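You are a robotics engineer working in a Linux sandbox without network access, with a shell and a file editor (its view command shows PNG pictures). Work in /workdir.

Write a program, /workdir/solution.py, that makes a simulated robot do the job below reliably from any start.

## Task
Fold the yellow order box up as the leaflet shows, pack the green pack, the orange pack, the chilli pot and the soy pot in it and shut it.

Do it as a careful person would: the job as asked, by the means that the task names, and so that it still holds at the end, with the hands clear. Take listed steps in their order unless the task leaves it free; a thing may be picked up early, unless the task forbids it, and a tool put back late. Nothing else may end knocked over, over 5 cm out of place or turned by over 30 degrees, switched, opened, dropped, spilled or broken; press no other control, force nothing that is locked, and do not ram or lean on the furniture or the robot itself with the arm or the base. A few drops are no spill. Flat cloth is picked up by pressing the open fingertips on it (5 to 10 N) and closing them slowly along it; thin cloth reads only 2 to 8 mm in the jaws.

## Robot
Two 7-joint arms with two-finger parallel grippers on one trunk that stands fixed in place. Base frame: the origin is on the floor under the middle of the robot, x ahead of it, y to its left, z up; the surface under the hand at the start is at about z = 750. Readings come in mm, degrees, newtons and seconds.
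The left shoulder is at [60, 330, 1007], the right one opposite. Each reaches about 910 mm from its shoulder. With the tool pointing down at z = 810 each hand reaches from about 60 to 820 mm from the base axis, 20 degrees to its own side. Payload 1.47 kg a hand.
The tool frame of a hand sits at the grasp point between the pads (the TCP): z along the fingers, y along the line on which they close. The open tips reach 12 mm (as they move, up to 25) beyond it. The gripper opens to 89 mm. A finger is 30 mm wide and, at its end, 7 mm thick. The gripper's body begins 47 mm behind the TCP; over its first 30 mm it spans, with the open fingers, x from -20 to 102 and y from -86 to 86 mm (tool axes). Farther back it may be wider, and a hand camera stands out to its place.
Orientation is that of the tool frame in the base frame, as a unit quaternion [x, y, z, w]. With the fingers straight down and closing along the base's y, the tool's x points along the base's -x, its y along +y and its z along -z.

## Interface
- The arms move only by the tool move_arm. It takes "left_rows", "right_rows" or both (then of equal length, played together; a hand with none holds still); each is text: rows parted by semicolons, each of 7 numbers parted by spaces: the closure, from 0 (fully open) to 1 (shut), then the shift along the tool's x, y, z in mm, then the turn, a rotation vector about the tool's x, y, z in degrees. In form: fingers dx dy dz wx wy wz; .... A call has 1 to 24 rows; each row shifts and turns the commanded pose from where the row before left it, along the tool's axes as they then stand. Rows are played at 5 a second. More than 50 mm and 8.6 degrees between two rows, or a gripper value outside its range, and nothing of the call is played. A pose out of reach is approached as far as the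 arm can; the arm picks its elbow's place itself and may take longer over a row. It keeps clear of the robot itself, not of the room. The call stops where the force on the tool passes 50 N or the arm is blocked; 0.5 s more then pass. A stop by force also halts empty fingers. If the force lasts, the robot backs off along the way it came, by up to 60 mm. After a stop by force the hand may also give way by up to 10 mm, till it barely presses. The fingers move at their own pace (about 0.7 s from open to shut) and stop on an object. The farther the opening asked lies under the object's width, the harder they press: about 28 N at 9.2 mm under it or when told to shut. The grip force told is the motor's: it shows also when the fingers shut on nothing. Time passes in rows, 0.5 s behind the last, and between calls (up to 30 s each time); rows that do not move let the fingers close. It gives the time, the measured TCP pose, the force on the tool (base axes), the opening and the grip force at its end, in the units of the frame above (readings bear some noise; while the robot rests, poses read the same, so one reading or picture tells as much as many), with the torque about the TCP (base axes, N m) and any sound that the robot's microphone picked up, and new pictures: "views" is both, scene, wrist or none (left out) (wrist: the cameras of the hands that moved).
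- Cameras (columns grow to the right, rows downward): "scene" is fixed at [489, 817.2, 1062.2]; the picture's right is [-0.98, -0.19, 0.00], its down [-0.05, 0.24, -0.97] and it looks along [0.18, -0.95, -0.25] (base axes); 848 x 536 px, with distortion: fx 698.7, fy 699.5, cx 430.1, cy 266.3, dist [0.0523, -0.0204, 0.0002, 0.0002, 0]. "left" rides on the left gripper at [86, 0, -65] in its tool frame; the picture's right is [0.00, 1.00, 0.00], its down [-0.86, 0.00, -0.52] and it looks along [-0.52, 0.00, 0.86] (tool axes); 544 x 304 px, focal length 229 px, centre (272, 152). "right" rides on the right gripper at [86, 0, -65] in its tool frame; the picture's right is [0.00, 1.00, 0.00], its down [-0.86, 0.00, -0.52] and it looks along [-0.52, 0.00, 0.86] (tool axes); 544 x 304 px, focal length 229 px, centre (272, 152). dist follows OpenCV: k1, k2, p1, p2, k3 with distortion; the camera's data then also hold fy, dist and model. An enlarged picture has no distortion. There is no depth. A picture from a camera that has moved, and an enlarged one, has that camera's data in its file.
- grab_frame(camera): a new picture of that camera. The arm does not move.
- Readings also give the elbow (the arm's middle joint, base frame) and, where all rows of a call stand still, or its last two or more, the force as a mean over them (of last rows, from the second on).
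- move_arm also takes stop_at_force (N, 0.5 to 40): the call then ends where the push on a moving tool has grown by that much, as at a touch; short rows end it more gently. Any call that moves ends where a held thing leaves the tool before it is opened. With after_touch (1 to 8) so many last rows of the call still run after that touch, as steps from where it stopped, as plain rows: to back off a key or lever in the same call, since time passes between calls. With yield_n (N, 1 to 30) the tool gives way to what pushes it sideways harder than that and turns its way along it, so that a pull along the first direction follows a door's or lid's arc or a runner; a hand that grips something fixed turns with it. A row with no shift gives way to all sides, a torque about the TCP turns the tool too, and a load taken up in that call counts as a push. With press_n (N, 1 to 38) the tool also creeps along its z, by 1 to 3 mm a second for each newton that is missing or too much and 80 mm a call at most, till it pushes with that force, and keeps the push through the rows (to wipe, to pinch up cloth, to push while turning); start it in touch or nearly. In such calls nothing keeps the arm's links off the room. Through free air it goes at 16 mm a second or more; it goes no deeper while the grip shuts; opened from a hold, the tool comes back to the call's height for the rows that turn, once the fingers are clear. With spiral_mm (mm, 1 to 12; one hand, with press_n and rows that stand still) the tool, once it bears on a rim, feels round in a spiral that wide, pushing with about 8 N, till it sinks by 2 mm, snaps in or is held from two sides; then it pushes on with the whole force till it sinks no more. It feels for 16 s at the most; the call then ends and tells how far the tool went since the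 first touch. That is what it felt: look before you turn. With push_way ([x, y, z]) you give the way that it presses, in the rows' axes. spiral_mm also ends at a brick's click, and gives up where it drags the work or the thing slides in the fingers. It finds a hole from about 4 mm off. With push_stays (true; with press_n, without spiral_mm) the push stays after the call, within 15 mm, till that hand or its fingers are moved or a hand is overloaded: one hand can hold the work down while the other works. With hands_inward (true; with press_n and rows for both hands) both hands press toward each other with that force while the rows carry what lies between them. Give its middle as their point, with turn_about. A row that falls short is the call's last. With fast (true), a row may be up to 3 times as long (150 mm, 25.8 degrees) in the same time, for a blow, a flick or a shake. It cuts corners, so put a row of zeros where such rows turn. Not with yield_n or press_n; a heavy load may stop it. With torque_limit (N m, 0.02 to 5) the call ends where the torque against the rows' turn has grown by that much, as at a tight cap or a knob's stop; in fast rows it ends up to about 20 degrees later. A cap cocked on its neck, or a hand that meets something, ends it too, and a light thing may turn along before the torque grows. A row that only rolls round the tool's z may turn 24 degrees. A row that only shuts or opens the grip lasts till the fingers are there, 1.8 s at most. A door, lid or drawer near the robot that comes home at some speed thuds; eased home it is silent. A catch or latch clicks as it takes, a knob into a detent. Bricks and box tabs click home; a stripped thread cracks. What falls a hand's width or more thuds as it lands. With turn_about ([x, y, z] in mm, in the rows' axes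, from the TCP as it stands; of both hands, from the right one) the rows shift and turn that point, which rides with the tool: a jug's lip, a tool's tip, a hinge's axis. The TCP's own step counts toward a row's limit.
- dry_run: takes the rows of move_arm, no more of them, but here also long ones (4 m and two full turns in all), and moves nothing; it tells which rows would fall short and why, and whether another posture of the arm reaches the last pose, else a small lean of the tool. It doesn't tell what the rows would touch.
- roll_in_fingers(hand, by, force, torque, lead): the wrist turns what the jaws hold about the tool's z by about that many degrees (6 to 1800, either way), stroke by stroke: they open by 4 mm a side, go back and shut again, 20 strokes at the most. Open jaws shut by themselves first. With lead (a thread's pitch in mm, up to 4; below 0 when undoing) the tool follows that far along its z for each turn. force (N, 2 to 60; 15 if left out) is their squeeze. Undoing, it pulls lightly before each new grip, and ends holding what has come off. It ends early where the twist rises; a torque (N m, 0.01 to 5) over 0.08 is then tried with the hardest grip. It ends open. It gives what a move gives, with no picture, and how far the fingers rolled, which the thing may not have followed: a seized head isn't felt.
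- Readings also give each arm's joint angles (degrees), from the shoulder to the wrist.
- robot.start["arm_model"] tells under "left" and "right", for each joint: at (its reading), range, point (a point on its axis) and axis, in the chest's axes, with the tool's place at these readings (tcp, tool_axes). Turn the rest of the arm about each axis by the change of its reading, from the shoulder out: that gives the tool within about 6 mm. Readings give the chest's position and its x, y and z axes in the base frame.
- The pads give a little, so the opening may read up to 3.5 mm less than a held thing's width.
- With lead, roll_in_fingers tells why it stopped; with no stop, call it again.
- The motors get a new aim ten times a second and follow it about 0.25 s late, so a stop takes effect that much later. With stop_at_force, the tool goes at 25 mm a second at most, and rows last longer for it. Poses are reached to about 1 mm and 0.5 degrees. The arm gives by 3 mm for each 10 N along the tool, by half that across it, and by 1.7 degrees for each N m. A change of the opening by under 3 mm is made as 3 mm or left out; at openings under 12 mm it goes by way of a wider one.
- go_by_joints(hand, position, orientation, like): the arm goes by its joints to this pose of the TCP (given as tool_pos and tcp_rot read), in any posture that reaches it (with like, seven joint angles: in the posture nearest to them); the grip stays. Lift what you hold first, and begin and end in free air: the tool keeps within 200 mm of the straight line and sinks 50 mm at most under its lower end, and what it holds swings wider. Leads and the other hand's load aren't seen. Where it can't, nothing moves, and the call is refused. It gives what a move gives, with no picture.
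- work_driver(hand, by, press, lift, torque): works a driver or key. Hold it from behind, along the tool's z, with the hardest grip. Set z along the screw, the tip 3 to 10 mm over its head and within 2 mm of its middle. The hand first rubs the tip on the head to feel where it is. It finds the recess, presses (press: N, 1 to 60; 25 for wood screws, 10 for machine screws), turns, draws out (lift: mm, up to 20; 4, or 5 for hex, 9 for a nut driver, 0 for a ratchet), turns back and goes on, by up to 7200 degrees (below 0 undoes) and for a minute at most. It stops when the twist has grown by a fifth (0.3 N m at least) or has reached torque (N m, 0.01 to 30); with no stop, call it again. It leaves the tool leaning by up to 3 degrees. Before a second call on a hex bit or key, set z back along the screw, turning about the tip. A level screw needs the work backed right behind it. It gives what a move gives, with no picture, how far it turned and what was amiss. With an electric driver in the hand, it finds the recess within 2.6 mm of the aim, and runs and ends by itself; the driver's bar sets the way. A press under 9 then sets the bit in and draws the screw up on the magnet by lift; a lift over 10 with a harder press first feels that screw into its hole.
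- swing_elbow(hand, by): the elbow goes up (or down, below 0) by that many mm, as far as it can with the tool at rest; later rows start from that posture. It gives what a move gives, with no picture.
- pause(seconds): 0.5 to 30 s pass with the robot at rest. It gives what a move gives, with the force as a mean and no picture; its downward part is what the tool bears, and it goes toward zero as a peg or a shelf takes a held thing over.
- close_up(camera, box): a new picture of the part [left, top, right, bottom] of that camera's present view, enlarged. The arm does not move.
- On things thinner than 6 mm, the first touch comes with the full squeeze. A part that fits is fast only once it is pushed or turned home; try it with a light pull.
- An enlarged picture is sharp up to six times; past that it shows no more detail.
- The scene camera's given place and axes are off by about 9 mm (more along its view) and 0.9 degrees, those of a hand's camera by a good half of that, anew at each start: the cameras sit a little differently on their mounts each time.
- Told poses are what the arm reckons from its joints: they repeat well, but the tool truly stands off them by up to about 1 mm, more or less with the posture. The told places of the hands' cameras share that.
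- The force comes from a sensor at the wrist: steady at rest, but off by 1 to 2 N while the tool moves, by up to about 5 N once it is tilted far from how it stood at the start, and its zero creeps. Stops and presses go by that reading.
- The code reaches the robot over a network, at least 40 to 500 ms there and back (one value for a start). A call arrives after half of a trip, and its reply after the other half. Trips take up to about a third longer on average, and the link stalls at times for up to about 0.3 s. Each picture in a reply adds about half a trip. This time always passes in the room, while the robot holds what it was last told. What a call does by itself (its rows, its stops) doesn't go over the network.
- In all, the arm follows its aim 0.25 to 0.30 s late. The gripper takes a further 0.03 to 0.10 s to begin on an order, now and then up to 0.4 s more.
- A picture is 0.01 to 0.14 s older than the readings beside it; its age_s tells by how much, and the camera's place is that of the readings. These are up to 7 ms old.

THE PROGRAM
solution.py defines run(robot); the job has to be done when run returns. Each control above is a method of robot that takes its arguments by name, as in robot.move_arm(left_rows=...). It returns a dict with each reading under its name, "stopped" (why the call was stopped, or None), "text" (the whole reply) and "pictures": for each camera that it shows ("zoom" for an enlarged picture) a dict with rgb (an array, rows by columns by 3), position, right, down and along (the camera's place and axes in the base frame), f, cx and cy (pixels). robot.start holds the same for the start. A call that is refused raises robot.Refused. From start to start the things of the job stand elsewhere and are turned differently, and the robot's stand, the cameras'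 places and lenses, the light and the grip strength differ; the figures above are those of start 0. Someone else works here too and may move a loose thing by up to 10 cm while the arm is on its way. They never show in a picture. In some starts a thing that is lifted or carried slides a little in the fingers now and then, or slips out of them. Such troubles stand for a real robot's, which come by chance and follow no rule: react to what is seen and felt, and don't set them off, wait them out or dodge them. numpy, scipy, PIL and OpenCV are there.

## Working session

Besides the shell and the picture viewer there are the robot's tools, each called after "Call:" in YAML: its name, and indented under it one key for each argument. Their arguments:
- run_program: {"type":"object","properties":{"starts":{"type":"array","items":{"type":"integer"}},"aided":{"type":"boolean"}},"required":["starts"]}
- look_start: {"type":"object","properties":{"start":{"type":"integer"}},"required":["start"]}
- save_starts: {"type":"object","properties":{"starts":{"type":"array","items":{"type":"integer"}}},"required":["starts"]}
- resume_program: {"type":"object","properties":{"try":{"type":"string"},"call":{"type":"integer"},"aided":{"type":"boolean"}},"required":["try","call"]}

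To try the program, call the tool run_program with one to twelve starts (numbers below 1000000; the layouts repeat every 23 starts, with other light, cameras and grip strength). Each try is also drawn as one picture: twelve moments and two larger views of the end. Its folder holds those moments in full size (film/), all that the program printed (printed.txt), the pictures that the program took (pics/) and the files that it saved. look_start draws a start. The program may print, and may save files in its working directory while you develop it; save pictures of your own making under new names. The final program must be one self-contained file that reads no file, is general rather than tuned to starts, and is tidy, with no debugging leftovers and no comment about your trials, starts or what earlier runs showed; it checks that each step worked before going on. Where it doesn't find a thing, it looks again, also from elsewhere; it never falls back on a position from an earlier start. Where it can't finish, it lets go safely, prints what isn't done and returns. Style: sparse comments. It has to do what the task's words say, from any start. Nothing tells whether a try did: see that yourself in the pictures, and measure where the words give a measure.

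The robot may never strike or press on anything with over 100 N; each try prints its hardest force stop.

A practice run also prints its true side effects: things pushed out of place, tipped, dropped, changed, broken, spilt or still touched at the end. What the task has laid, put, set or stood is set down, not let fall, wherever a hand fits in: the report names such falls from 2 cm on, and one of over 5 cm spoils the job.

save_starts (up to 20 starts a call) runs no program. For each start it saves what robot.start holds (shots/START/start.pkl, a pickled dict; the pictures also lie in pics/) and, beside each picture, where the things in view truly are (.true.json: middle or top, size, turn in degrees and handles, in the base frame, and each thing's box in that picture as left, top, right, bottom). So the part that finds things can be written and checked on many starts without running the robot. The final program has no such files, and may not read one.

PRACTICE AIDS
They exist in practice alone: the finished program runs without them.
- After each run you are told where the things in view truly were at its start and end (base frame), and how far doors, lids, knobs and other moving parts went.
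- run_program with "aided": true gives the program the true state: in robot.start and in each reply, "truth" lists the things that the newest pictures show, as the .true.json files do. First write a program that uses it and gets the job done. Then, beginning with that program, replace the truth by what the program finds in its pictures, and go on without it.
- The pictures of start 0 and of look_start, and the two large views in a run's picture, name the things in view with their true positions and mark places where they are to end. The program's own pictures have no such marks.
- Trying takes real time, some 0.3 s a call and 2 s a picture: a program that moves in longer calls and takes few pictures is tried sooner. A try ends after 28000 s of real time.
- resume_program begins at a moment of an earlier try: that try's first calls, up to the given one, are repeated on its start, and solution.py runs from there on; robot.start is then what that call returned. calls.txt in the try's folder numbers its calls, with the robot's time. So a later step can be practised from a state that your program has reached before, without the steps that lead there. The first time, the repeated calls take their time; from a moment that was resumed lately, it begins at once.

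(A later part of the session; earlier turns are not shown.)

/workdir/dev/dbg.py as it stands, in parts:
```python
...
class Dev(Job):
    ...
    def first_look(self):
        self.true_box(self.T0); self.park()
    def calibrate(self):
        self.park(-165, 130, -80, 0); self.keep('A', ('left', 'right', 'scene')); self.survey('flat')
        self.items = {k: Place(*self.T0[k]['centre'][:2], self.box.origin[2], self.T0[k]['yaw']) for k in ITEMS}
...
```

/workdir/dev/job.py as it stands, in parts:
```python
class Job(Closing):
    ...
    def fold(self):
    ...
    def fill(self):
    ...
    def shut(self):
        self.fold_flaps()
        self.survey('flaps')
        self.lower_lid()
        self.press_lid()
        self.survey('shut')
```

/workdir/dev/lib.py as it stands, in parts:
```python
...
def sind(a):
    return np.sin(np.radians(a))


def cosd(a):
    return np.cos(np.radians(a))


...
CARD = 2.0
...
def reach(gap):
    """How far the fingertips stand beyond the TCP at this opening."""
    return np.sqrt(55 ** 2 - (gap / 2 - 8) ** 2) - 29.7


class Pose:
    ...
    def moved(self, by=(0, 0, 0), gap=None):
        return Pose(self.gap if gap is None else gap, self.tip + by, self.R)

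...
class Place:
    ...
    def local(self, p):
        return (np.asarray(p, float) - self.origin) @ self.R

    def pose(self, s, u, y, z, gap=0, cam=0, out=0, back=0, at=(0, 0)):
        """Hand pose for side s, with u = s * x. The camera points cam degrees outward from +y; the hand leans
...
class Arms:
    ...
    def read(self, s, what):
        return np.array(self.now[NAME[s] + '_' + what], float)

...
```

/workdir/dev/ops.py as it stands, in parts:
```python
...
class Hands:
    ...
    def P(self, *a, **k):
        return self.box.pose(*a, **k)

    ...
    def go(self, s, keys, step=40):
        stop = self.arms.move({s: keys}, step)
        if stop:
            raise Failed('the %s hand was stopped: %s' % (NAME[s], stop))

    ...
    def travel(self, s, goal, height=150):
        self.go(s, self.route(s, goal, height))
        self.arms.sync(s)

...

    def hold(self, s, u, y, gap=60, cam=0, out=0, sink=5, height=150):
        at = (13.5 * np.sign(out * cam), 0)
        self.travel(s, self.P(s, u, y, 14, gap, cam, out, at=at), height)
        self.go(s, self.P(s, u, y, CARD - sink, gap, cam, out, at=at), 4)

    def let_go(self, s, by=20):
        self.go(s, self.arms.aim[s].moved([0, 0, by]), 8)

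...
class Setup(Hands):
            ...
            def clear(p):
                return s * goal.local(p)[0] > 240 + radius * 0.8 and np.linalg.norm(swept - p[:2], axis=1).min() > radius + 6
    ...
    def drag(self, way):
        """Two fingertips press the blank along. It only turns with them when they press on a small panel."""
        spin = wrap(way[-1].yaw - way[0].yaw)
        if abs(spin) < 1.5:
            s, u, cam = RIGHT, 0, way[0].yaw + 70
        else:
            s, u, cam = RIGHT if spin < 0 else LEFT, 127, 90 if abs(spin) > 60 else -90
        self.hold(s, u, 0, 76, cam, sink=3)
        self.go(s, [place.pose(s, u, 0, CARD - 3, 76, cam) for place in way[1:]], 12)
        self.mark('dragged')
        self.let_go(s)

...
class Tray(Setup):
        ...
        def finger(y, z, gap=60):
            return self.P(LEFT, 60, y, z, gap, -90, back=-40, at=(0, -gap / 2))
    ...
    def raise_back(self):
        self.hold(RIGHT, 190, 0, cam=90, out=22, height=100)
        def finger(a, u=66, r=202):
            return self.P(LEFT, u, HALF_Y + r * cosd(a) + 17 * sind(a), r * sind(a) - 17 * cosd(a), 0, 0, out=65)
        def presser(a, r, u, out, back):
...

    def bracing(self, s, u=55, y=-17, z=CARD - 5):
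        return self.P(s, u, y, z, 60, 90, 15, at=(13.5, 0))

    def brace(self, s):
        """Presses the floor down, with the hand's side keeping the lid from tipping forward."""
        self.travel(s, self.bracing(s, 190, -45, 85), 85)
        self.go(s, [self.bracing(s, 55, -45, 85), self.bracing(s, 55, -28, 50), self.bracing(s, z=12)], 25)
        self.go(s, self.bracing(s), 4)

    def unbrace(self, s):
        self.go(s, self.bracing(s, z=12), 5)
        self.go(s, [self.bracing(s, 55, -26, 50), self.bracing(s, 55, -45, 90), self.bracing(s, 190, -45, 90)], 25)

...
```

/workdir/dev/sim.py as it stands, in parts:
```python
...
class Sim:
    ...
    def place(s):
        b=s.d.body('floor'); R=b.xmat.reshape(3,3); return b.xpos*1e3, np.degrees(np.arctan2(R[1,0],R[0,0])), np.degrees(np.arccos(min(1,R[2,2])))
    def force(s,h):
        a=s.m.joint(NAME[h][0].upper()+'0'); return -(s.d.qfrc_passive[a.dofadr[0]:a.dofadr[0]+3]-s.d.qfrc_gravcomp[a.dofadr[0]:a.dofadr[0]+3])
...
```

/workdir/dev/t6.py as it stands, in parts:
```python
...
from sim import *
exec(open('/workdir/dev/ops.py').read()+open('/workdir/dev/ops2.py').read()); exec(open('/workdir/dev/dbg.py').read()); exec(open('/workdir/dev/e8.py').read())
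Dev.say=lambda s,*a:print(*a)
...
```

Call:
run_program:
  starts: [0,9,19]
  aided: true

```text
start 0: the program ran to its end; ended at 319 s after 129 calls; force stops 0; side effects: order box right inner is still touched; picture: runs/033_start0/film.png
truly, at the start (base frame, mm): yellow order box middle [614.0, -117.0, 751.0], turned 16.0 degrees; green pack middle [527.0, 298.0, 764.0], turned -103.0 degrees; yellow order box inside top [613.0, -113.0, 752.0], turned 16.0 degrees; orange pack middle [521.0, -351.0, 764.0], turned -71.0 degrees; chilli pot middle [666.0, 297.0, 764.0], turned -119.0 degrees; soy pot middle [667.0, -305.0, 764.0], turned -76.0 degrees; yellow order box left inner wall middle [434.0, -170.0, 751.0], turned to 0.0 degrees (shut 90.0, open 0.0); yellow order box left wall top middle [463.0, -161.0, 751.0], turned to 0.0 degrees (shut 90.0, open 0.0); yellow order box left outer wall middle [493.0, -153.0, 751.0], turned to -0.0 degrees (shut 90.0, open 0.0); yellow order box left front ear middle [522.0, -233.0, 751.0], turned to -0.0 degrees (shut 90.0, open 0.0); yellow order box left back ear middle [474.0, -69.0, 751.0], turned to 0.0 degrees (shut 90.0, open 0.0); yellow order box front wall middle [639.0, -200.0, 751.0], turned to 0.0 degrees (shut 90.0, open 0.0); yellow order box left lid wing middle [458.0, 20.0, 751.0], turned to 0.0 degrees (shut 90.0, open 0.0); yellow order box back wall middle [590.0, -33.0, 751.0], turned to -0.0 degrees (shut 90.0, open 0.0); yellow order box tuck flap middle [542.0, 129.0, 751.0], turned to -0.0 degrees (shut 90.0, open 0.0); yellow order box lid middle [566.0, 49.0, 751.0], turned to 0.0 degrees (shut 90.0, open 0.0)
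truly, at the end (base frame, mm): yellow order box middle [510.0, -15.0, 751.0], turned -103.0 degrees; green pack middle [527.0, 342.0, 764.0], turned -103.0 degrees; yellow order box inside top [514.0, -15.0, 752.0], turned -103.0 degrees; orange pack middle [521.0, -351.0, 764.0], turned -71.0 degrees; chilli pot middle [666.0, 297.0, 764.0], turned -119.0 degrees; soy pot middle [667.0, -305.0, 764.0], turned -76.0 degrees; yellow order box right inner wall middle [467.0, -198.0, 751.0], turned to 0.0 degrees (shut 90.0, open 0.0); yellow order box right wall top middle [474.0, -168.0, 751.0], turned to -0.0 degrees (shut 90.0, open 0.0); yellow order box right outer wall middle [481.0, -138.0, 751.0], turned to -0.0 degrees (shut 90.0, open 0.0); yellow order box right front ear middle [405.0, -115.0, 767.0], turned to 0.0 degrees (shut 90.0, open 0.0); yellow order box right back ear middle [564.0, -152.0, 761.0], turned to 0.0 degrees (shut 90.0, open 0.0); yellow order box right lid wing middle [647.0, -161.0, 795.0], turned to 0.0 degrees (shut 90.0, open 0.0); yellow order box front wall middle [431.0, 4.0, 768.0], turned to 37.3 degrees (shut 90.0, open 0.0); yellow order box back wall middle [593.0, -34.0, 762.0], turned to 22.6 degrees (shut 90.0, open 0.0); yellow order box left lid wing middle [697.0, 56.0, 795.0], turned to 0.0 degrees (shut 90.0, open 0.0); yellow order box left inner wall middle [553.0, 169.0, 751.0], turned to -0.0 degrees (shut 90.0, open 0.0)
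truly, parts that move: yellow order box left inner wall turns from 90 (shut) to 0 (open) degrees: 0 at the start, 0 to 0 on the way, -0 at the end; yellow order box left wall top turns from 90 (shut) to 0 (open) degrees: 0 at the start, 0 to 0 on the way, 0 at the end; yellow order box left outer wall turns from 90 (shut) to 0 (open) degrees: -0 at the start, -0 to 0.5 on the way, -0 at the end; yellow order box left front ear turns from 90 (shut) to 0 (open) degrees: -0 at the start, -0 to -0 on the way, 0 at the end; yellow order box left back ear turns from 90 (shut) to 0 (open) degrees: 0 at the start, 0 to 0 on the way, 0 at the end; yellow order box front wall turns from 90 (shut) to 0 (open) degrees: 0 at the start, 0 to 64.7 on the way, 37.3 at the end; yellow order box left lid wing turns from 90 (shut) to 0 (open) degrees: 0 at the start, 0 to 0 on the way, 0 at the end; yellow order box back wall turns from 90 (shut) to 0 (open) degrees: -0 at the start, -0 to 61.9 on the way, 22.6 at the end
STOP 7 stopped in row 13 (right hand): the force on the tool changed by as much as was asked; the commanded pose now

start 9: the program ran to its end; ended at 395 s after 166 calls; force stops 1, the hardest at 50 N; side effects: order box is still touched; picture: runs/033_start9/film.png
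truly, at the start (base frame, mm): yellow order box middle [375.0, -196.0, 751.0], turned -118.0 degrees; green pack middle [404.0, 162.0, 764.0], turned -102.0 degrees; yellow order box inside top [379.0, -198.0, 752.0], turned -118.0 degrees; orange pack middle [409.0, -417.0, 764.0], turned -61.0 degrees; chilli pot middle [517.0, 186.0, 764.0], turned -85.0 degrees; soy pot middle [545.0, -458.0, 764.0], turned -103.0 degrees; yellow order box left inner wall middle [464.0, -30.0, 751.0], turned to 0.0 degrees (shut 90.0, open 0.0); yellow order box left wall top middle [449.0, -57.0, 751.0], turned to 0.0 degrees (shut 90.0, open 0.0); yellow order box left outer wall middle [435.0, -84.0, 751.0], turned to -0.0 degrees (shut 90.0, open 0.0); yellow order box left front ear middle [357.0, -48.0, 751.0], turned to -0.0 degrees (shut 90.0, open 0.0); yellow order box left back ear middle [508.0, -129.0, 751.0], turned to 0.0 degrees (shut 90.0, open 0.0); yellow order box right lid wing middle [477.0, -376.0, 751.0], turned to 0.0 degrees (shut 90.0, open 0.0); yellow order box right back ear middle [393.0, -343.0, 751.0], turned to 0.0 degrees (shut 90.0, open 0.0); yellow order box left lid wing middle [582.0, -180.0, 751.0], turned to 0.0 degrees (shut 90.0, open 0.0); yellow order box front wall middle [299.0, -155.0, 751.0], turned to 0.0 degrees (shut 90.0, open 0.0); yellow order box right inner wall middle [287.0, -362.0, 751.0], turned to 0.0 degrees (shut 90.0, open 0.0)
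truly, at the end (base frame, mm): yellow order box middle [448.0, -18.0, 751.0], turned -87.0 degrees; green pack middle [404.0, 277.0, 764.0], turned -102.0 degrees; yellow order box inside top [452.0, -18.0, 752.0], turned -87.0 degrees; orange pack middle [409.0, -417.0, 764.0], turned -61.0 degrees; chilli pot middle [518.0, 252.0, 764.0], turned -85.0 degrees; yellow order box left front ear middle [370.0, 100.0, 774.0], turned to 0.0 degrees (shut 90.0, open 0.0); yellow order box front wall middle [375.0, -21.0, 775.0], turned to 59.7 degrees (shut 90.0, open 0.0); yellow order box right outer wall middle [454.0, -145.0, 751.0], turned to 0.0 degrees (shut 90.0, open 0.0); yellow order box back wall middle [512.0, -15.0, 779.0], turned to 79.1 degrees (shut 90.0, open 0.0); yellow order box right front ear middle [381.0, -143.0, 774.0], turned to -0.0 degrees (shut 90.0, open 0.0); yellow order box left wall top middle [441.0, 140.0, 751.0], turned to 0.1 degrees (shut 90.0, open 0.0); yellow order box left outer wall middle [442.0, 109.0, 751.0], turned to 0.0 degrees (shut 90.0, open 0.0); yellow order box left inner wall middle [439.0, 170.0, 751.0], turned to -0.0 degrees (shut 90.0, open 0.0); yellow order box right back ear middle [526.0, -135.0, 776.0], turned to -20.4 degrees (shut 90.0, open 0.0); yellow order box right wall top middle [455.0, -176.0, 751.0], turned to -0.2 degrees (shut 90.0, open 0.0); yellow order box lid middle [528.0, -14.0, 863.0], turned to -0.6 degrees (shut 90.0, open 0.0)
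truly, parts that move: yellow order box left inner wall turns from 90 (shut) to 0 (open) degrees: 0 at the start, 0 to 0 on the way, -0 at the end; yellow order box left wall top turns from 90 (shut) to 0 (open) degrees: 0 at the start, 0 to 0.1 on the way, 0.1 at the end; yellow order box left outer wall turns from 90 (shut) to 0 (open) degrees: -0 at the start, -0 to 0.5 on the way, 0 at the end; yellow order box left front ear turns from 90 (shut) to 0 (open) degrees: -0 at the start, -0 to -0 on the way, 0 at the end; yellow order box left back ear turns from 90 (shut) to 0 (open) degrees: 0 at the start, -47.3 to 146.4 on the way, 77.2 at the end; yellow order box right lid wing turns from 90 (shut) to 0 (open) degrees: 0 at the start, 0 to 0 on the way, 0 at the end; yellow order box right back ear turns from 90 (shut) to 0 (open) degrees: 0 at the start, -47.3 to 0.1 on the way, -20.4 at the end; yellow order box left lid wing turns from 90 (shut) to 0 (open) degrees: 0 at the start, 0 to 0.9 on the way, 0.9 at the end
STOP 7 stopped in row 13 (right hand): the force on the tool changed by as much as was asked; the commanded pose now

start 19: the program ran to its end; ended at 307 s after 127 calls; force stops 0; side effects: order box right inner is still touched; picture: runs/033_start19/film.png
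truly, at the start (base frame, mm): yellow order box middle [620.0, -182.0, 751.0], turned -89.0 degrees; green pack middle [575.0, 209.0, 764.0], turned -76.0 degrees; yellow order box inside top [624.0, -182.0, 752.0], turned -89.0 degrees; orange pack middle [612.0, -455.0, 764.0], turned -99.0 degrees; chilli pot middle [718.0, 188.0, 764.0], turned -61.0 degrees; soy pot middle [729.0, -454.0, 764.0], turned -87.0 degrees; yellow order box right front ear middle [537.0, -306.0, 751.0], turned to -0.0 degrees (shut 90.0, open 0.0); yellow order box right inner wall middle [624.0, -370.0, 751.0], turned to 0.0 degrees (shut 90.0, open 0.0); yellow order box right wall top middle [624.0, -340.0, 751.0], turned to 0.0 degrees (shut 90.0, open 0.0); yellow order box right outer wall middle [623.0, -309.0, 751.0], turned to -0.0 degrees (shut 90.0, open 0.0); yellow order box front wall middle [533.0, -184.0, 751.0], turned to 0.0 degrees (shut 90.0, open 0.0); yellow order box right back ear middle [708.0, -302.0, 751.0], turned to 0.0 degrees (shut 90.0, open 0.0); yellow order box back wall middle [707.0, -180.0, 751.0], turned to -0.0 degrees (shut 90.0, open 0.0); yellow order box left front ear middle [532.0, -63.0, 751.0], turned to -0.0 degrees (shut 90.0, open 0.0); yellow order box right lid wing middle [797.0, -289.0, 751.0], turned to 0.0 degrees (shut 90.0, open 0.0); yellow order box left outer wall middle [617.0, -55.0, 751.0], turned to -0.0 degrees (shut 90.0, open 0.0)
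truly, at the end (base frame, mm): yellow order box middle [538.0, -17.0, 751.0], turned -92.0 degrees; green pack middle [576.0, 274.0, 764.0], turned -76.0 degrees; yellow order box inside top [542.0, -17.0, 752.0], turned -92.0 degrees; orange pack middle [612.0, -455.0, 764.0], turned -99.0 degrees; chilli pot middle [718.0, 252.0, 764.0], turned -61.0 degrees; soy pot middle [729.0, -454.0, 764.0], turned -87.0 degrees; yellow order box right inner wall middle [531.0, -205.0, 751.0], turned to 0.1 degrees (shut 90.0, open 0.0); yellow order box right wall top middle [532.0, -175.0, 751.0], turned to -0.0 degrees (shut 90.0, open 0.0); yellow order box right outer wall middle [533.0, -144.0, 751.0], turned to -0.0 degrees (shut 90.0, open 0.0); yellow order box right front ear middle [465.0, -136.0, 776.0], turned to 0.0 degrees (shut 90.0, open 0.0); yellow order box right back ear middle [617.0, -142.0, 761.0], turned to 0.0 degrees (shut 90.0, open 0.0); yellow order box right lid wing middle [701.0, -135.0, 793.0], turned to 0.0 degrees (shut 90.0, open 0.0); yellow order box front wall middle [469.0, -14.0, 777.0], turned to 67.2 degrees (shut 90.0, open 0.0); yellow order box back wall middle [623.0, -20.0, 761.0], turned to 21.3 degrees (shut 90.0, open 0.0); yellow order box left lid wing middle [710.0, 88.0, 793.0], turned to 0.0 degrees (shut 90.0, open 0.0); yellow order box lid middle [703.0, -23.0, 792.0], turned to -0.5 degrees (shut 90.0, open 0.0)
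truly, parts that move: yellow order box right front ear turns from 90 (shut) to 0 (open) degrees: -0 at the start, -0 to -0 on the way, 0 at the end; yellow order box right inner wall turns from 90 (shut) to 0 (open) degrees: 0 at the start, -0.4 to 0.1 on the way, 0.1 at the end; yellow order box right wall top turns from 90 (shut) to 0 (open) degrees: 0 at the start, -0.3 to 0 on the way, -0 at the end; yellow order box right outer wall turns from 90 (shut) to 0 (open) degrees: -0 at the start, -0 to 0.5 on the way, -0 at the end; yellow order box front wall turns from 90 (shut) to 0 (open) degrees: 0 at the start, 0 to 129.7 on the way, 67.2 at the end; yellow order box right back ear turns from 90 (shut) to 0 (open) degrees: 0 at the start, 0 to 0 on the way, 0 at the end; yellow order box back wall turns from 90 (shut) to 0 (open) degrees: -0 at the start, -0 to 61.9 on the way, 21.3 at the end; yellow order box left front ear turns from 90 (shut) to 0 (open) degrees: -0 at the start, -0 to -0 on the way, 0 at the end
STOP 7 stopped in row 14 (right hand): the force on the tool changed by as much as was asked; the commanded pose now
```

```bash
cd /workdir; ./lg 3 | grep -v "^STOP.*as much as" | cut -c1-220
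```

```text
== runs/033_start0 calls 129
8 felt [ 614.6 -116.8  751.7] [0.3 0.2 0.5]:  | box [1 0 0] 0 tilt 0 | err [0 0] J 0,0,71,97 9,-7,45,5 Ry -273 z 1280 1207 t 24
20 FLAT:  | box [1 0 0] 0 tilt 0 | err [1 0] J 1,0,72,97 2,0,70,80 Ry -323 z 1281 1210 t 47
27 felt [380.5 151.3 740.6] [-0.6 -0.1  0. ]:  | box [0 0 0] 0 tilt 0 | err [0 0] J 1,0,24,29 2,0,70,80 Ry -323 z 1293 1294 t 77
32 felt [381.1 -74.7 740.1] [-0.4 -0.4  0.5]:  | box [0 0 0] 0 tilt 0 | err [0 0] J 10,-8,36,57 2,0,70,80 Ry -323 z 1244 1294 t 89
34 edge [396.  150.  749.7] -89.8:  | box [0 0 0] 0 tilt 0 | err [1 0] J 11,-8,35,58 2,0,70,80 Ry -323 z 1245 1294 t 91
42 gripped 50.1 18.6:  | box [0 0 0] 0 tilt 0 | err [0 0] J -5,3,34,-11 2,0,70,80 Ry -323 z 1273 1294 t 110
49 FLAT:  | box [0 0 0] 0 tilt 0 | err [0 0] J 2,0,72,98 2,0,70,80 Ry -323 z 1280 1294 t 122
54 dragged:  | box [-64  91   0] -2 tilt 0 rF[ 2 -2  6] | err [0 4] J 2,0,72,98 14,-12,38,24 Ry -280 z 1280 1203 t 138
60 FLAT:  | box [-65  93   0] -2 tilt 0 | err [0 0] J 2,0,72,98 1,0,69,80 Ry -322 z 1280 1241 t 147
65 dragged:  | box [-39  43   0] -97 tilt 0 rF[2 0 6] | err [0 4] J 2,0,72,98 -2,0,30,113 Ry -267 z 1280 1137 t 163
70 FLAT:  | box [-42  42   0] -97 tilt 0 | err [0 0] J 1,0,70,94 -9,0,69,84 Ry -315 z 1290 1273 t 169
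75 dragged:  | box [-1  3  0] -4 tilt 0 rF[0 2 5] | err [0 5] J 1,0,70,94 -3,1,30,-67 Ry -270 z 1290 1264 t 184
81 FLAT:  | box [0 1 0] -4 tilt 0 | err [0 0] J 0,0,68,93 0,0,68,90 Ry -323 z 1302 1273 t 194
86 dragged:  | box [-1  2  0] -1 tilt 0 rF[-1  1  6] | err [0 5] J 0,0,68,93 -3,2,31,-68 Ry -271 z 1302 1266 t 210
92 FLAT:  | box [0 1 0] -1 tilt 0 | err [0 0] J 0,0,68,93 -1,0,68,89 Ry -323 z 1302 1274 t 220
99 lifted: back=62 front=4 | box [-1 32 52] 0 tilt 62 rF[ 1 -2  8] | err [1 5] J 26,-63,27,4 4,-3,43,29 Ry -239 z 1274 1215 t 244
110 CREASED:  | box [-1  1  0] 0 tilt 0 | err [0 0] J -2,0,68,93 -1,0,68,90 Ry -322 z 1287 1236 t 267
117 front pushed: front=65 back=23 | box [ 2 32  0] -15 tilt 0 lF[ 0 -1 -1] rF[1 1 7] | err [2 6] J 25,-93,30,36 3,-2,36,30 Ry -253 z 1275 1247 t 292
124 FRONT:  | box [ 2 30  0] -15 tilt 0 | err [0 0] J -1,0,68,93 -1,0,68,89 Ry -323 z 1302 1255 t 304
129 FAILED the left arm fell short by 196 mm: front=37 | box [0 1 0] 0 tilt 0 rF[ 3 -2 12] | err [0 5] J 13,5,71,-3 -1,52,26,70 Ry -304 z 1171 1283 t 318
== runs/033_start19 calls 127
8 felt [ 620.9 -180.2  751.3] [ 0.  -0.1  0.6]:  | box [0 0 0] 0 tilt 0 | err [0 0] J 0,0,72,97 2,-2,43,-3 Ry -283 z 1280 1215 t 22
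19 FLAT:  | box [0 0 1] 0 tilt 0 | err [0 0] J 1,0,72,97 8,0,69,81 Ry -325 z 1280 1220 t 42
27 felt [430.7 149.3 739.5] [-0.7  0.  -0.1]:  | box [0 0 1] 0 tilt 0 | err [0 0] J 1,-1,26,26 8,0,69,81 Ry -325 z 1282 1294 t 78
32 felt [ 430.2 -125.2  740.9] [-0.2 -0.2 -0.4]:  | box [0 0 1] 0 tilt 0 | err [0 0] J 9,-8,43,56 8,0,69,81 Ry -325 z 1207 1294 t 92
34 edge [446.2 150.  749.3] -90.1:  | box [0 0 1] 0 tilt 0 | err [1 0] J 9,-8,43,57 8,0,69,81 Ry -325 z 1210 1294 t 93
41 gripped 50.0 18.1:  | box [0 0 1] 0 tilt 0 | err [1 0] J -2,1,39,26 8,0,69,81 Ry -325 z 1248 1294 t 110
49 gripped 39.1 3.2:  | box [0 0 1] 0 tilt 0 | err [1 0] J 2,-1,58,0 8,0,69,81 Ry -325 z 1147 1294 t 124
56 FLAT:  | box [0 0 1] 0 tilt 0 | err [0 0] J -5,1,71,96 8,0,69,81 Ry -325 z 1175 1294 t 137
61 dragged:  | box [-134  -57    1] -4 tilt 0 rF[2 1 6] | err [0 5] J -5,1,71,96 17,-15,43,22 Ry -309 z 1281 1210 t 153
67 FLAT:  | box [-134  -58    1] -4 tilt 0 | err [0 0] J -5,1,71,96 3,0,69,80 Ry -324 z 1281 1218 t 162
72 dragged:  | box [-26 -25   1] 3 tilt 0 lF[1 2 5] | err [6 0] J 8,-6,36,-60 3,0,69,80 Ry -324 z 1220 1294 t 177
78 FLAT:  | box [-27 -26   1] 3 tilt 0 | err [0 0] J -1,0,71,94 5,0,69,84 Ry -318 z 1249 1293 t 187
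83 dragged:  | box [-1 -2  1] 0 tilt 0 rF[0 1 4] | err [0 4] J -1,0,71,94 18,-15,42,23 Ry -256 z 1285 1217 t 200
89 FLAT:  | box [-1 -2  1] 0 tilt 0 | err [0 0] J -2,0,71,91 6,0,69,87 Ry -315 z 1289 1225 t 209
96 lifted: back=62 front=4 | box [ 0 33 53] 0 tilt 62 lF[-2 -3  2] rF[1 0 7] | err [1 6] J 28,-67,26,1 16,-15,49,34 Ry -263 z 1262 1182 t 234
107 CREASED:  | box [-1  1  1] 0 tilt 0 | err [0 0] J -8,1,70,91 7,0,69,87 Ry -316 z 1289 1203 t 256
114 front pushed: front=130 back=23 | box [-2  6  1] -2 tilt 0 lF[ 0 -3  5] rF[0 1 8] | err [2 7] J 20,-96,26,31 16,-13,41,36 Ry -276 z 1263 1222 t 280
STOP 116 stopped in row 3 (right hand): the held thing left the tool; the commanded pose is now the measured one
122 FRONT:  | box [-2  9 23] -2 tilt 22 | err [0 0] J -4,0,70,91 7,0,70,88 Ry -315 z 1290 1230 t 294
127 FAILED the left arm fell short by 219 mm: front=67 back=21 | box [ 0 -5  1] 0 tilt 0 rF[ 1 -4 12] | err [0 6] J 1,0,78,27 7,35,34,71 Ry -318 z 1217 1258 t 307
== runs/033_start9 calls 166
8 felt [ 374.8 -195.6  751.7] [0.2 0.1 0.8]:  | box [0 0 0] 0 tilt 0 | err [0 0] J 1,0,68,106 0,0,25,2 Ry -319 z 1304 1299 t 24
20 FLAT:  | box [0 0 0] 0 tilt 0 | err [0 0] J 3,0,68,106 1,0,70,83 Ry -339 z 1303 1294 t 46
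24 felt [230.1 149.6 740. ] [-0.8 -0.2  0.1]:  | box [0 0 0] 0 tilt 0 | err [0 0] J -1,0,20,46 1,0,70,83 Ry -339 z 1295 1294 t 60
29 felt [ 230.  -125.3  740.1] [-0.4 -0.3 -0.2]:  | box [0 0 0] 0 tilt 0 | err [0 0] J 11,-8,33,75 1,0,70,83 Ry -339 z 1256 1294 t 72
31 edge [245.6 150.  749.7] -90.0:  | box [0 0 0] 0 tilt 0 | err [1 0] J 11,-8,33,76 1,0,70,83 Ry -339 z 1257 1294 t 73
39 gripped 50.2 18.3:  | box [0 0 0] 0 tilt 0 | err [1 0] J -15,2,29,12 1,0,70,83 Ry -339 z 1295 1294 t 92
47 gripped 39.3 4.9:  | box [0 0 0] 0 tilt 0 | err [1 0] J -18,9,36,-6 1,0,70,83 Ry -339 z 1269 1294 t 109
54 FLAT:  | box [0 0 0] 0 tilt 0 | err [0 0] J -2,-1,68,107 1,0,70,83 Ry -339 z 1288 1294 t 122
STOP 58 stopped in row 5 (right hand): the held thing left the tool; the commanded pose is now the measured one
60 dragged:  | box [-120  -83    0] -4 tilt 0 rF[3 1 8] | err [0 4] J -2,-1,68,107 5,-3,28,30 Ry -312 z 1304 1281 t 139
66 FLAT:  | box [-120  -84    0] -4 tilt 0 | err [0 0] J -2,0,68,107 -3,-1,69,84 Ry -349 z 1304 1286 t 149
71 dragged:  | box [-10 -37   0] 27 tilt 0 lF[-1  2  7] | err [5 0] J -15,1,23,-51 -3,-1,69,84 Ry -349 z 1270 1293 t 165
77 FLAT:  | box [-10 -39   0] 27 tilt 0 | err [0 0] J 3,1,68,101 0,0,69,88 Ry -346 z 1301 1296 t 176
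82 dragged:  | box [0 3 0] 4 tilt 0 lF[1 2 6] | err [5 0] J -16,2,23,-52 0,0,69,88 Ry -346 z 1296 1296 t 192
88 FLAT:  | box [-1  1  0] 4 tilt 0 | err [0 0] J 0,0,68,98 2,1,68,91 Ry -345 z 1300 1296 t 202
95 lifted: back=62 front=4 | box [-1 32 52] 0 tilt 62 rF[ 2 -2 11] | err [0 5] J 20,-50,33,7 4,-3,30,40 Ry -261 z 1293 1274 t 226
STOP 98 stopped in row 3 (right hand): the held thing left the tool; the commanded pose is now the measured one
107 CREASED:  | box [-1  0  0] 0 tilt 0 | err [0 0] J 0,0,68,99 2,1,69,91 Ry -344 z 1236 1286 t 250
114 front pushed: front=133 back=23 | box [-1  4  0] -1 tilt 0 lF[ 1 -1  2] rF[ 1  1 10] | err [1 6] J 30,-82,32,44 8,-2,26,43 Ry -283 z 1293 1291 t 276
121 FRONT:  | box [ 0  8 22] -1 tilt 22 | err [0 0] J 1,0,68,98 3,1,69,91 Ry -342 z 1296 1295 t 289
127 under lid:  | box [-1 -4  0] 0 tilt 0 rF[ 1 -5 21] | err [1 5] J 0,78,66,-50 -12,52,23,62 Ry -345 z 1187 1304 t 306
134 back pressed 18: back=159 Lbe=-47 Rbe=-47 | box [-1 -5  0] 0 tilt 0 lF[-5 -4 36] rF[ 2 -5 21] | err [17  5] J 13,26,52,11 -12,52,23,62 Ry -334 z 1262 1304 t 320
STOP 137 stopped in row 4 (right hand): the held thing left the tool; the commanded pose is now the measured one
144 BACK: Lbe=-28 Rbe=-28 | box [-2 -7  0] 0 tilt 0 | err [0 0] J 1,0,68,98 2,1,69,91 Ry -362 z 1231 1296 t 338
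STOP 148 stopped in row 7 (right hand): the held thing left the tool; the commanded pose is now the measured one
155 BACK: Lbe=-14 Rbe=-14 | box [ -3 -28   0] 5 tilt 0 | err [0 0] J 0,0,68,94 0,0,67,88 Ry -377 z 1301 1261 t 361
162 ear pushed: Lbe=146 front=60 back=82 Rbe=-20 | box [0 1 0] 0 tilt 0 rF[ 1 -2 10] | err [0 6] J 8,124,22,-17 7,28,23,93 Ry -330 z 1240 1276 t 385
STOP 165 stopped in row 8 (left hand): the force on the tool passed its limit at 50 N (the readings are from after the 
166 FAILED the left hand was stopped: stopped in row 8 (left hand): the force on the tool passed its limit at 50 N (the readings are from after the stop); the commanded pose is now the measured one: back=79 | box [0 1 0]
```

```bash
cd /workdir && tail -5 runs/033_start19/calls.txt | cut -c1-300; tail -6 runs/033_start9/calls.txt | cut -c1-300; grep -h "ear pushed\|under lid" runs/02[2-8]*/log.txt | tail -12 | cut -c1-200; python3 -c "
import pickle,base64
l=open('runs/032_start36/states.txt').read().split()
print(pickle.loads(base64.b64decode(l[1]))['box'])"
```

```text
123 299.5 s move_arm
124 301.3 s move_arm
125 304.3 s move_arm
126 306.9 s move_arm
127 307.2 s grab_frame
161 385.3 s move_arm
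162 385.7 s grab_frame
163 387.5 s move_arm
164 391.9 s move_arm
165 394.2 s move_arm
166 394.5 s grab_frame
100 ear pushed: Lbe=147 back=84 | box [1 0 0] 0 tilt 0 rF[ 0 -3 10] | err [2 5] J -11,-13,76 76,55,72 t 136
105 ear pushed: Lfe=156 front=57 Lbe=75 | box [1 0 0] 0 tilt 0 rF[ 0 -3  9] | err [2 5] J -45,21,104 76,55,73 t 146
119 ear pushed: Rbe=151 | box [1 1 0] 0 tilt 0 lF[-3 -2 12] | err [5 1] J -40,31,142 118,50,5 t 170
124 ear pushed: Rfe=158 front=58 back=80 Rbe=77 | box [1 1 0] 0 tilt 0 lF[-3 -1 12] | err [5 0] J -40,31,142 90,55,20 t 179
(np.float64(487.0), np.float64(-2.0), np.float64(750.0), -94.0)
```

View /workdir/runs/033_start9/film.png

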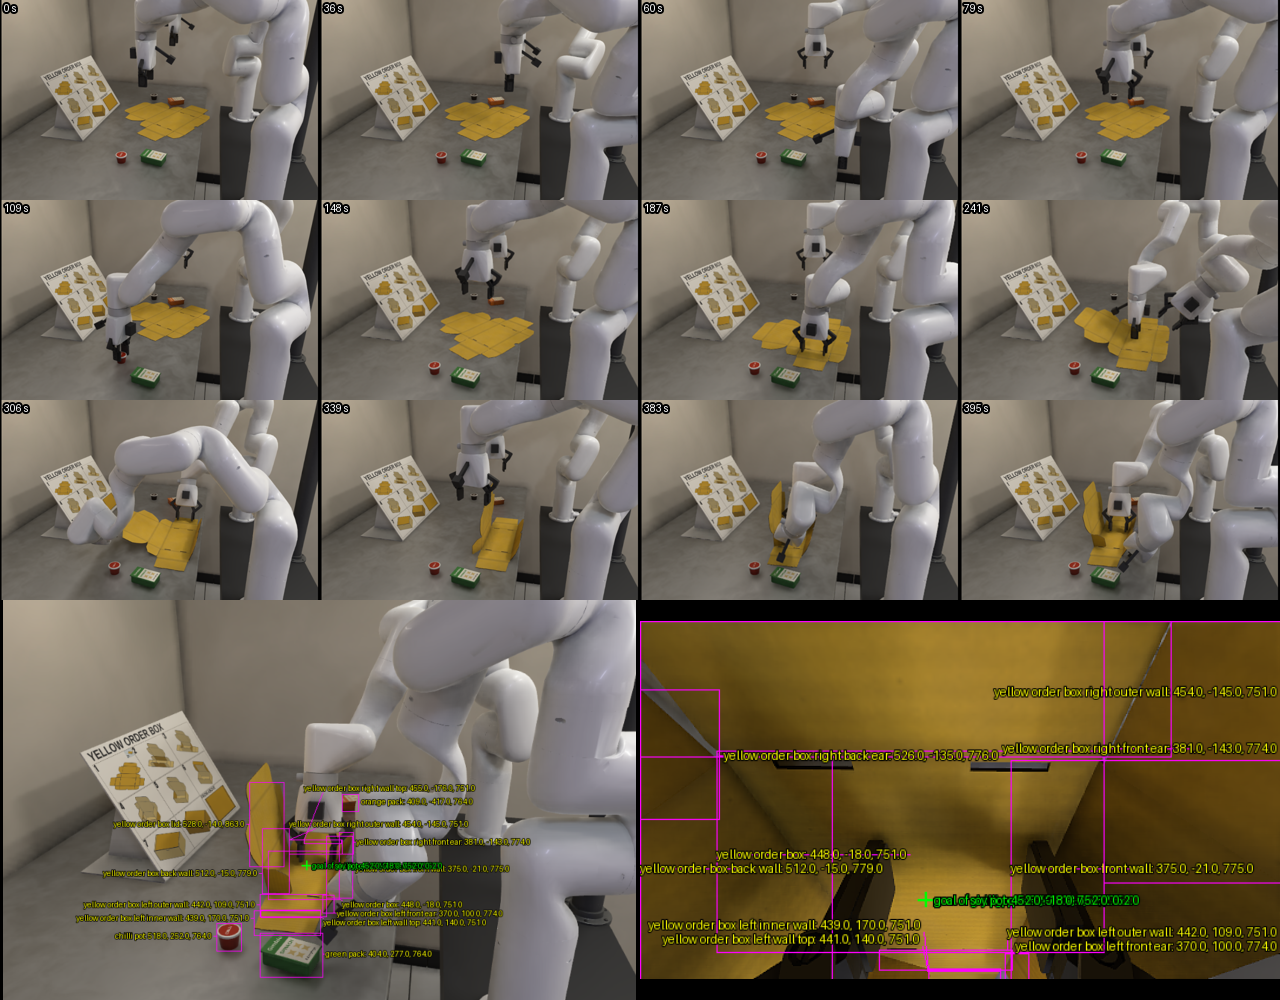

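```bash
cd /workdir && python3 - <<'E'
s=open('dev/ops.py').read()
old=s[s.index("    def hold(self"):s.index("    def let_go(self")]
new='''    def bear_down(self, s, force):
        """Lowers the hand, which is about to touch the card, until it presses with that force."""
        rest = self.arms.read(s, 'force')[2]
        self.go(s, self.arms.aim[s].moved([0, 0, self.box.origin[2] + CARD - 3 - self.arms.aim[s].tip[2]]), 4)
        for _ in range(4):
            lack = force - (self.arms.read(s, 'force')[2] - rest)
            if lack < 2:
                return
            self.go(s, self.arms.aim[s].moved([0, 0, -min(0.45 * lack, 4)]), 2)
        self.mark('weak press %.1f' % lack)

    def hold(self, s, u, y, gap=60, cam=0, out=0, force=16, height=150):
        self.travel(s, self.P(s, u, y, 14, gap, cam, out, at=(13.5 * np.sign(out * cam), 0)), height)
        self.bear_down(s, force)

'''
s=s.replace(old,new)
s=s.replace('''        self.hold(s, u, 0, 76, cam, sink=3)
        self.go(s, [place.pose(s, u, 0, CARD - 3, 76, cam) for place in way[1:]], 12)''','''        self.hold(s, u, 0, 76, cam, force=9)
        z = self.box.local(self.arms.aim[s].tip)[2]
        self.go(s, [place.pose(s, u, 0, z, 76, cam) for place in way[1:]], 12)''')
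s=s.replace('''    def bracing(self, s, u=55, y=-17, z=CARD - 5):''','''    def bracing(self, s, u=55, y=-17, z=12):''')
s=s.replace('''self.bracing(s, 55, -28, 50), self.bracing(s, z=12)], 25)
        self.go(s, self.bracing(s), 4)''','''self.bracing(s, 55, -28, 50), self.bracing(s)], 25)
        self.bear_down(s, 12)''')
s=s.replace("self.go(s, self.bracing(s, z=12), 5)","self.go(s, self.bracing(s), 5)")
s=s.replace("r * sind(a) - 17 * cosd(a), 0, 0, out=65)","r * sind(a) - 17 * cosd(a), 0, 0, out=63,\n                          back=np.interp(a, [30, 70], [-20, 0]))").replace("def finger(a, u=66, r=202)","def finger(a, u=66, r=205)")
open('dev/ops.py','w').write(s)
E
cat > dev/t7.py <<'E'
import sys; sys.path.insert(0,'/workdir/dev')
from sim import *
for f in ('ops','job','dbg'): exec(open(f'/workdir/dev/{f}.py').read())
S=Sim(520,0,-90,edge=435,items={'green pack':(504,382,-102),'orange pack':(509,-417,-61),'chilli pot':(617,386,-85),'soy pot':(645,-408,0)})
J=Dev(S); LOW=[]; ALL=[]
rows=Arms.rows
def spy(self,s,poses):
    for p in poses:
        g=p.gap/2; r=reach(p.gap)
        pts=[(a*15,b*(g+7),r) for a in(1,-1) for b in(1,-1)]+[(a*7,b*(g+50),r-64) for a in(1,-1) for b in(1,-1)]+[(a*30,b*52,-55) for a in(1,-1) for b in(1,-1)]+[(94+a*19,b*16,-85+c*19) for a in(1,-1) for b in(1,-1) for c in (1,-1)]+[(a*45,b*45,-250) for a in(1,-1) for b in(1,-1)]
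        Q=J.box.local(np.array(pts)@p.R.T+p.tcp); Q=Q[(Q[:,2]<35)&(abs(Q[:,0])>215)]
        if len(Q): LOW.append(Q)
    return rows(self,s,poses)
Arms.rows=spy
mk=Dev.mark
def mark(s,tag,T=None):
    mk(s,tag,T)
    if LOW: Q=np.vstack(LOW); print('   LOW u',abs(Q[:,0]).max().round(),'y',Q[:,1].min().round(),Q[:,1].max().round(),'z',Q[:,2].min().round()); LOW.clear()
Dev.mark=mark
try:
    J.first_look(); J.calibrate(); J.fold(); J.fill(); J.shut()
except Failed as e: J.mark('FAILED'+str(e))
E
time python3 dev/t7.py 2>&1 | cut -c1-260
```

```text
FLAT:  | box [0 0 0] 0 tilt 0 |  [l J5 -10..2 J6 70..77 J7 -140..93] [r J5 -10..2 J6 70..77 J7 -140..93]
lifted: front=4 back=62 | box [ 0 32 53] -0 tilt 63 rF[ 0  3 20] | R tip/back 11, L tip/front 2 [l J5 -110..0 J6 20..70 J7 -51..95]
CREASED: front=0 back=26 | box [ 0 -1  0] -0 tilt 0 | R tip/floor 4 [l J5 -76..0 J6 14..70 J7 -55..93]
front pushed: front=136 Lfe=-3 Rfe=-3 | box [0 1 0] -1 tilt 0 lF[1 0 5] rF[ 0  2 18] | R tip/floor 14, L tip/front 6, Lfe/Louter 5, Rfe/Router 5
FRONT: front=72 Lfe=0 Rfe=0 | box [0 1 0] -1 tilt 0 |  [l J5 -100..0 J6 22..70 J7 -53..94]
under lid:  | box [0 0 0] 0 tilt 0 rF[ 1  0 24] | R tip/Rinner 13
   LOW u 268.0 y 218.0 257.0 z 22.0
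back pressed 22: front=38 back=178 lid=-16 Lbe=-40 Rbe=-40 | box [ 1 -2  0] 1 tilt 0 lF[-2  2 42] rF[ 0  0 24] | L tip/tuck 2, Rbe/Router 21, L tip/lid 3, Lbe/Louter 21, L tip/back 39, floor/lid 15
BACK: front=72 back=96 lid=0 Lbe=-19 Rbe=-19 | box [ 1 -3  0] 1 tilt 0 | 
ear pushed: front=66 back=84 Lbe=147 | box [1 2 0] 1 tilt 0 lF[-1 -1  1] rF[ 0  0 20] | R linkb/lid 2, R linka/front 1, R tip/floor 13, L tip/Lbe 3, L body/Lwing 0 [l J5 -0..104 J6 22..93 J7 -8..126]
   LOW u 278.0 y -45.0 79.0 z 11.0
ear pushed: front=61 back=88 Lfe=158 Lbe=60 | box [1 2 0] 1 tilt 0 rF[ 0  0 20] | R linka/front 2, L tip/Lfe 2 [l J5 63..117 J6 22..41 J7 -30..27]
   LOW u 302.0 y -145.0 -41.0 z 13.0
ear pushed: front=66 Lfe=84 Rbe=145 | box [1 4 0] 1 tilt 0 lF[ 1 -1 20] | L linka/lid 2, L linkb/front 1, L tip/floor 15, R tip/Rbe 2 [r J5 0..103 J6 20..77 J7 -9..130]
   LOW u 278.0 y -45.0 79.0 z 11.0
ear pushed: front=59 Rfe=163 Rbe=58 | box [0 5 0] 1 tilt 0 lF[ 1 -1 20] | L linkb/front 3, R tip/Rfe 2 [r J5 61..116 J6 20..40 J7 -30..28]
   LOW u 302.0 y -145.0 -41.0 z 13.0
EARS: front=72 back=92 Rfe=87 | box [0 6 0] 1 tilt 0 | L tip/front 0
gripped: front=57 | box [0 0 0] 0 tilt 0 | R tip/front 42, L tip/lid 1 [r J5 -0..80 J6 -40..70 J7 37..107]
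under: front=55 | box [ 3  0 52] -1 tilt 8 |  [r J5 12..17 J6 -39..-34 J7 59..61]
   LOW u 247.0 y -31.0 -1.0 z 27.0
up: front=57 Lbe=89 Louter=82 Ltop=11 Linner=10 | box [-1  0  1] 0 tilt 0 | L tip/Linner 2 [l J5 -33..56 J6 19..47 J7 -46..54] [r J5 12..17 J6 -40..-34 J7 59..61]
150: front=90 Lfe=90 Louter=89 Ltop=80 Linner=79 | box [0 0 0] 0 tilt 0 lF[-2  1  3] rF[ 2 -1  1] | Ltop/Lwing 8, back/Ltop 7, Lbe/Linner 6, Lfe/Linner 6, L tip/Louter 7 [l J5 -58..-33 J6 17..21 J7 54..82] [r J5 18..33 J6 -38..17 J7 60..77]
pressed 13: Ltop=84 Linner=94 | box [-1  0  0] 0 tilt 0 lF[ 3 -3 23] rF[-3  0 -1] | back/Ltop 210, Lbe/Linner 49, L tip/Linner 7, back/Linner 5, Lfe/Linner 39, L body/Ltop 19 [l J5 -113..-58 J6 16..22 J7 81..136]
latched 1 after 0: Linner=90 | box [-1  0  1] 0 tilt 0 |  [l J5 -113..-57 J6 15..22 J7 80..136]
under: front=84 lid=-5 Linner=95 Rtop=5 Rinner=5 | box [ 0  2 56] 0 tilt 4 lF[-2  0  0] rF[2 0 0] | Lfe/Linner 68, back/Linner 20, Lbe/Linner 81, L tip/Linner 137, L tip/Louter 101, L tip/Ltop 32, front/Ltop 8, L cam/tuck 1, R tip/Rinner 11 [l J5 -57..-37 J6 1
   LOW u 247.0 y -31.0 -1.0 z 27.0
up: back=90 lid=-1 Ltop=91 Linner=90 Router=2 Rtop=30 Rinner=11 | box [ 0 -2  0] 0 tilt 0 lF[ 1 -2 27] | Lfe/Louter 7, Lbe/Louter 5, Rbe/Router 6, Lbe/Ltop 6 [l J5 -58..-38 J6 16..22 J7 63..80] [r J5 -38..-14 J6 20..52 J7 2..55]
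150:  | box [ 0 -2  0] -0 tilt 0 lF[ 0 -2 26] | Lfe/Ltop 8 [r J5 -74..-38 J6 20..27 J7 55..88]
pressed 9: front=90 Rbe=55 | box [ 1 -4  0] -1 tilt 0 lF[  1 -10  25] rF[ 0  8 20] | R body/Rfe 24, R tip/Rbe 1 [r J5 -117..-73 J6 26..33 J7 87..128]
latched 0 after 4: front=85 | box [ 0 -3  0] -0 tilt 0 lF[ 0 -3 25] | R tip/Rbe 1, R tip/Rfe 38, front/Ltop 8 [r J5 -118..-72 J6 24..33 J7 86..128]
FAILEDno click:  | box [ 0 -3  0] -0 tilt 0 lF[ 0 -3 25] | 
real	0m55.262s
user	0m55.300s
sys	0m0.089s
```

```bash
cd /workdir && grep -n -A14 "def roll_wall(" dev/old/ops.py | cut -c1-170; grep -n -A10 "def brace\|def hold" dev/old/ops.py | cut -c1-150
```

```text
162:    def roll_wall(self, s, lifted, upright=None):
163-        def lifter(a):
164-            t = (a - 30) / 60
165-            return self.pusher(s, HALF_X + 92 * cosd(a) + 12 * sind(a), 92 * sind(a) - 12 * cosd(a), 56 * t, 45 - 45 * t, -30, 0)
166-        self.travel(s, self.pusher(s, 240, 26, 0, 45, -30, 0), 110)
167-        lower = [self.arms.aim[-s]]
168-        self.go(-s, lifted, 12)
169-        self.go(s, self.pusher(s, 192, 26, 0, 45, -30, 0), 15)
170-        self.mark('under')
171-        self.arms.move({s: [self.arms.aim[s].toward(lifter(30), t) for t in np.linspace(0.125, 1, 8)], -s: lower}, 10)
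172-        self.mark('lowered')
173-        self.go(s, [lifter(a) for a in arc(30, 90)] + [self.pusher(s, HALF_X + 10, 94, 56, 0, -20, -24)], 14)
174-        self.mark('up')
175-        if upright:
176-            self.go(-s, upright, 8)
33:    def hold(self, s, u, y, gap=60, cam=0, out=0, sink=5, height=150):
34-        at = (13.5 * np.sign(out * cam), 0)
35-        self.travel(s, self.P(s, u, y, 14, gap, cam, out, at=at), height)
36-        self.go(s, self.P(s, u, y, CARD - sink, gap, cam, out, at=at), 4)
37-
38-    def let_go(self, s, by=20):
39-        self.go(s, self.arms.aim[s].moved([0, 0, by]), 8)
40-
41-    def drag(self, s, grip, goal, cam=0):
42-        self.hold(s, s * grip[0], grip[1], cam=cam, sink=3.5)
43-        self.go(s, goal.pose(s, s * grip[0], grip[1], CARD - 3.5, 60, cam), 10)
--
100:    def brace(self, s):
101-        """Presses the floor down, with the hand's side keeping the lid from tipping forward."""
102-        def hand(u, y, z):
103-            return self.P(s, u, y, z, 60, 90, 15, at=(13.5, 0))
104-        self.travel(s, hand(190, -45, 85), 85)
105-        self.go(s, [hand(55, -45, 85), hand(55, -28, 50), hand(55, -17, 12)], 25)
106-        self.go(s, hand(55, -17, CARD - 5), 4)
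107-
108-    def unbrace(self, s):
109-        def hand(u, y, z):
110-            return self.P(s, u, y, z, 60, 90, 15, at=(13.5, 0))
```

```bash
cd /workdir && cat runs/028*/log.txt | cut -c1-170 | tail -32
```

```text
from 127
STOP 133 stopped in row 4 (left hand): the held thing left the tool; the commanded pose is now the measured one
141 gripped: front=57 back=92 | box [0 0 0] 0 tilt 0 | err [1 0] J -29,82,21 143,56,20 t 205
146 under: front=43 Router=2 | box [ 1 -2 41] 0 tilt 16 | err [0 1] J -49,46,23 141,62,19 t 212
149 lowered: Linner=8 Ltop=9 front=57 Louter=24 | box [1 0 0] 0 tilt 0 | err [1 1] J -48,45,25 143,56,20 t 214
152 up: Linner=5 Ltop=6 Lfe=88 Louter=87 Lbe=89 | box [1 0 0] 0 tilt 0 rF[2 1 3] | err [1 1] J -74,42,78 143,55,20 t 217
156 90: Ltop=74 Linner=16 Louter=90 Lfe=90 front=90 Lbe=94 | box [0 0 0] 0 tilt 0 | err [1 1] J -78,40,87 100,70,49 t 223
159 150: Ltop=96 Linner=64 Lbe=90 | box [1 0 0] 0 tilt 0 rF[2 0 0] | err [1 1] J -86,40,94 100,70,49 t 226
163 caged: Linner=103 Ltop=74 | box [-1  0  0] 0 tilt 0 lF[ 0 -1  8] rF[-1  0 -1] | err [3 1] J -120,44,123 100,70,49 t 230
167 pressed 11:  | box [-1  0  0] 0 tilt 0 lF[-2 -3 17] rF[-2  1 -1] | err [8 1] J -119,44,122 100,70,49 t 232
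170 cycle 8.5 4.3:  | box [0 0 0] 0 tilt 0 lF[-2 -5 18] rF[ 2  1 -1] | err [7 1] J -118,44,122 100,70,49 t 235
173 cycle 6.5 27.5: Ltop=78 | box [0 0 0] 0 tilt 0 lF[-3 -2 18] rF[ 2 -1  0] | err [7 1] J -118,44,121 100,70,50 t 238
SOUND 174 ['heard: click, click'] ['stopped', 'text', 'clock', 'chest position', 'chest axes', 'heard', 'truth', 'pictures']
176 cycle 6.8 1.0: Linner=89 Ltop=92 | box [0 0 0] 0 tilt 0 lF[ 1 -1 12] | err [7 1] J -118,44,121 100,70,50 t 240
179 latched:  | box [0 0 0] 0 tilt 0 | err [1 0] J -85,36,93 100,70,49 t 244
183 front free:  | box [1 0 0] 0 tilt 0 | err [1 0] J -85,36,93 88,74,51 t 248
189 under: Rtop=2 | box [-2  0 59] 0 tilt 1 lF[-4  0  0] rF[5 0 0] | err [2 2] J -69,37,80 42,31,-38 t 259
192 lowered: Rinner=10 Rtop=10 Router=21 | box [2 1 2] 0 tilt 1 lF[0 0 2] | err [1 1] J -84,34,93 44,32,-38 t 261
195 up: Rinner=5 Rtop=5 Router=88 Rfe=89 | box [1 0 0] 0 tilt 0 | err [1 1] J -84,34,93 4,15,31 t 265
198 90: Rtop=79 Rinner=11 Router=90 Rbe=90 | box [1 0 0] 0 tilt 0 lF[-1 -2  5] | err [1 1] J -84,34,93 3,12,40 t 269
201 150: Rtop=103 Rinner=54 | box [1 0 0] 0 tilt 0 rF[1 0 1] | err [1 1] J -84,34,93 8,6,38 t 272
205 caged: Rinner=101 Rtop=75 | box [1 2 0] 1 tilt 0 rF[ 0 -1  9] | err [1 5] J -84,34,93 12,-18,46 t 276
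209 pressed 11:  | box [1 2 0] 1 tilt 0 lF[ 0  1 -1] rF[ 2 -3 19] | err [1 7] J -84,34,93 12,-17,46 t 278
212 cycle 9.5 8.1:  | box [1 1 0] 0 tilt 0 lF[ 0  1 -1] rF[ 2 -6 18] | err [1 7] J -84,34,93 12,-16,46 t 281
215 cycle 6.8 28.1: Rtop=79 | box [1 2 0] 0 tilt 0 lF[ 0  2 -1] rF[ 4 -4 16] | err [1 7] J -84,34,93 12,-16,46 t 284
SOUND 216 ['heard: click, click'] 
218 cycle 7.2 0.4: Rinner=87 Rtop=92 | box [1 2 0] 1 tilt 0 lF[-2  1  0] rF[ 0 -2 14] | err [1 6] J -83,34,93 12,-17,46 t 286
221 latched:  | box [1 1 0] 0 tilt 0 | err [1 1] J -84,34,93 8,6,37 t 290
225 folded:  | box [2 1 0] 0 tilt 0 | err [1 1] J -67,35,80 3,16,38 t 294
```

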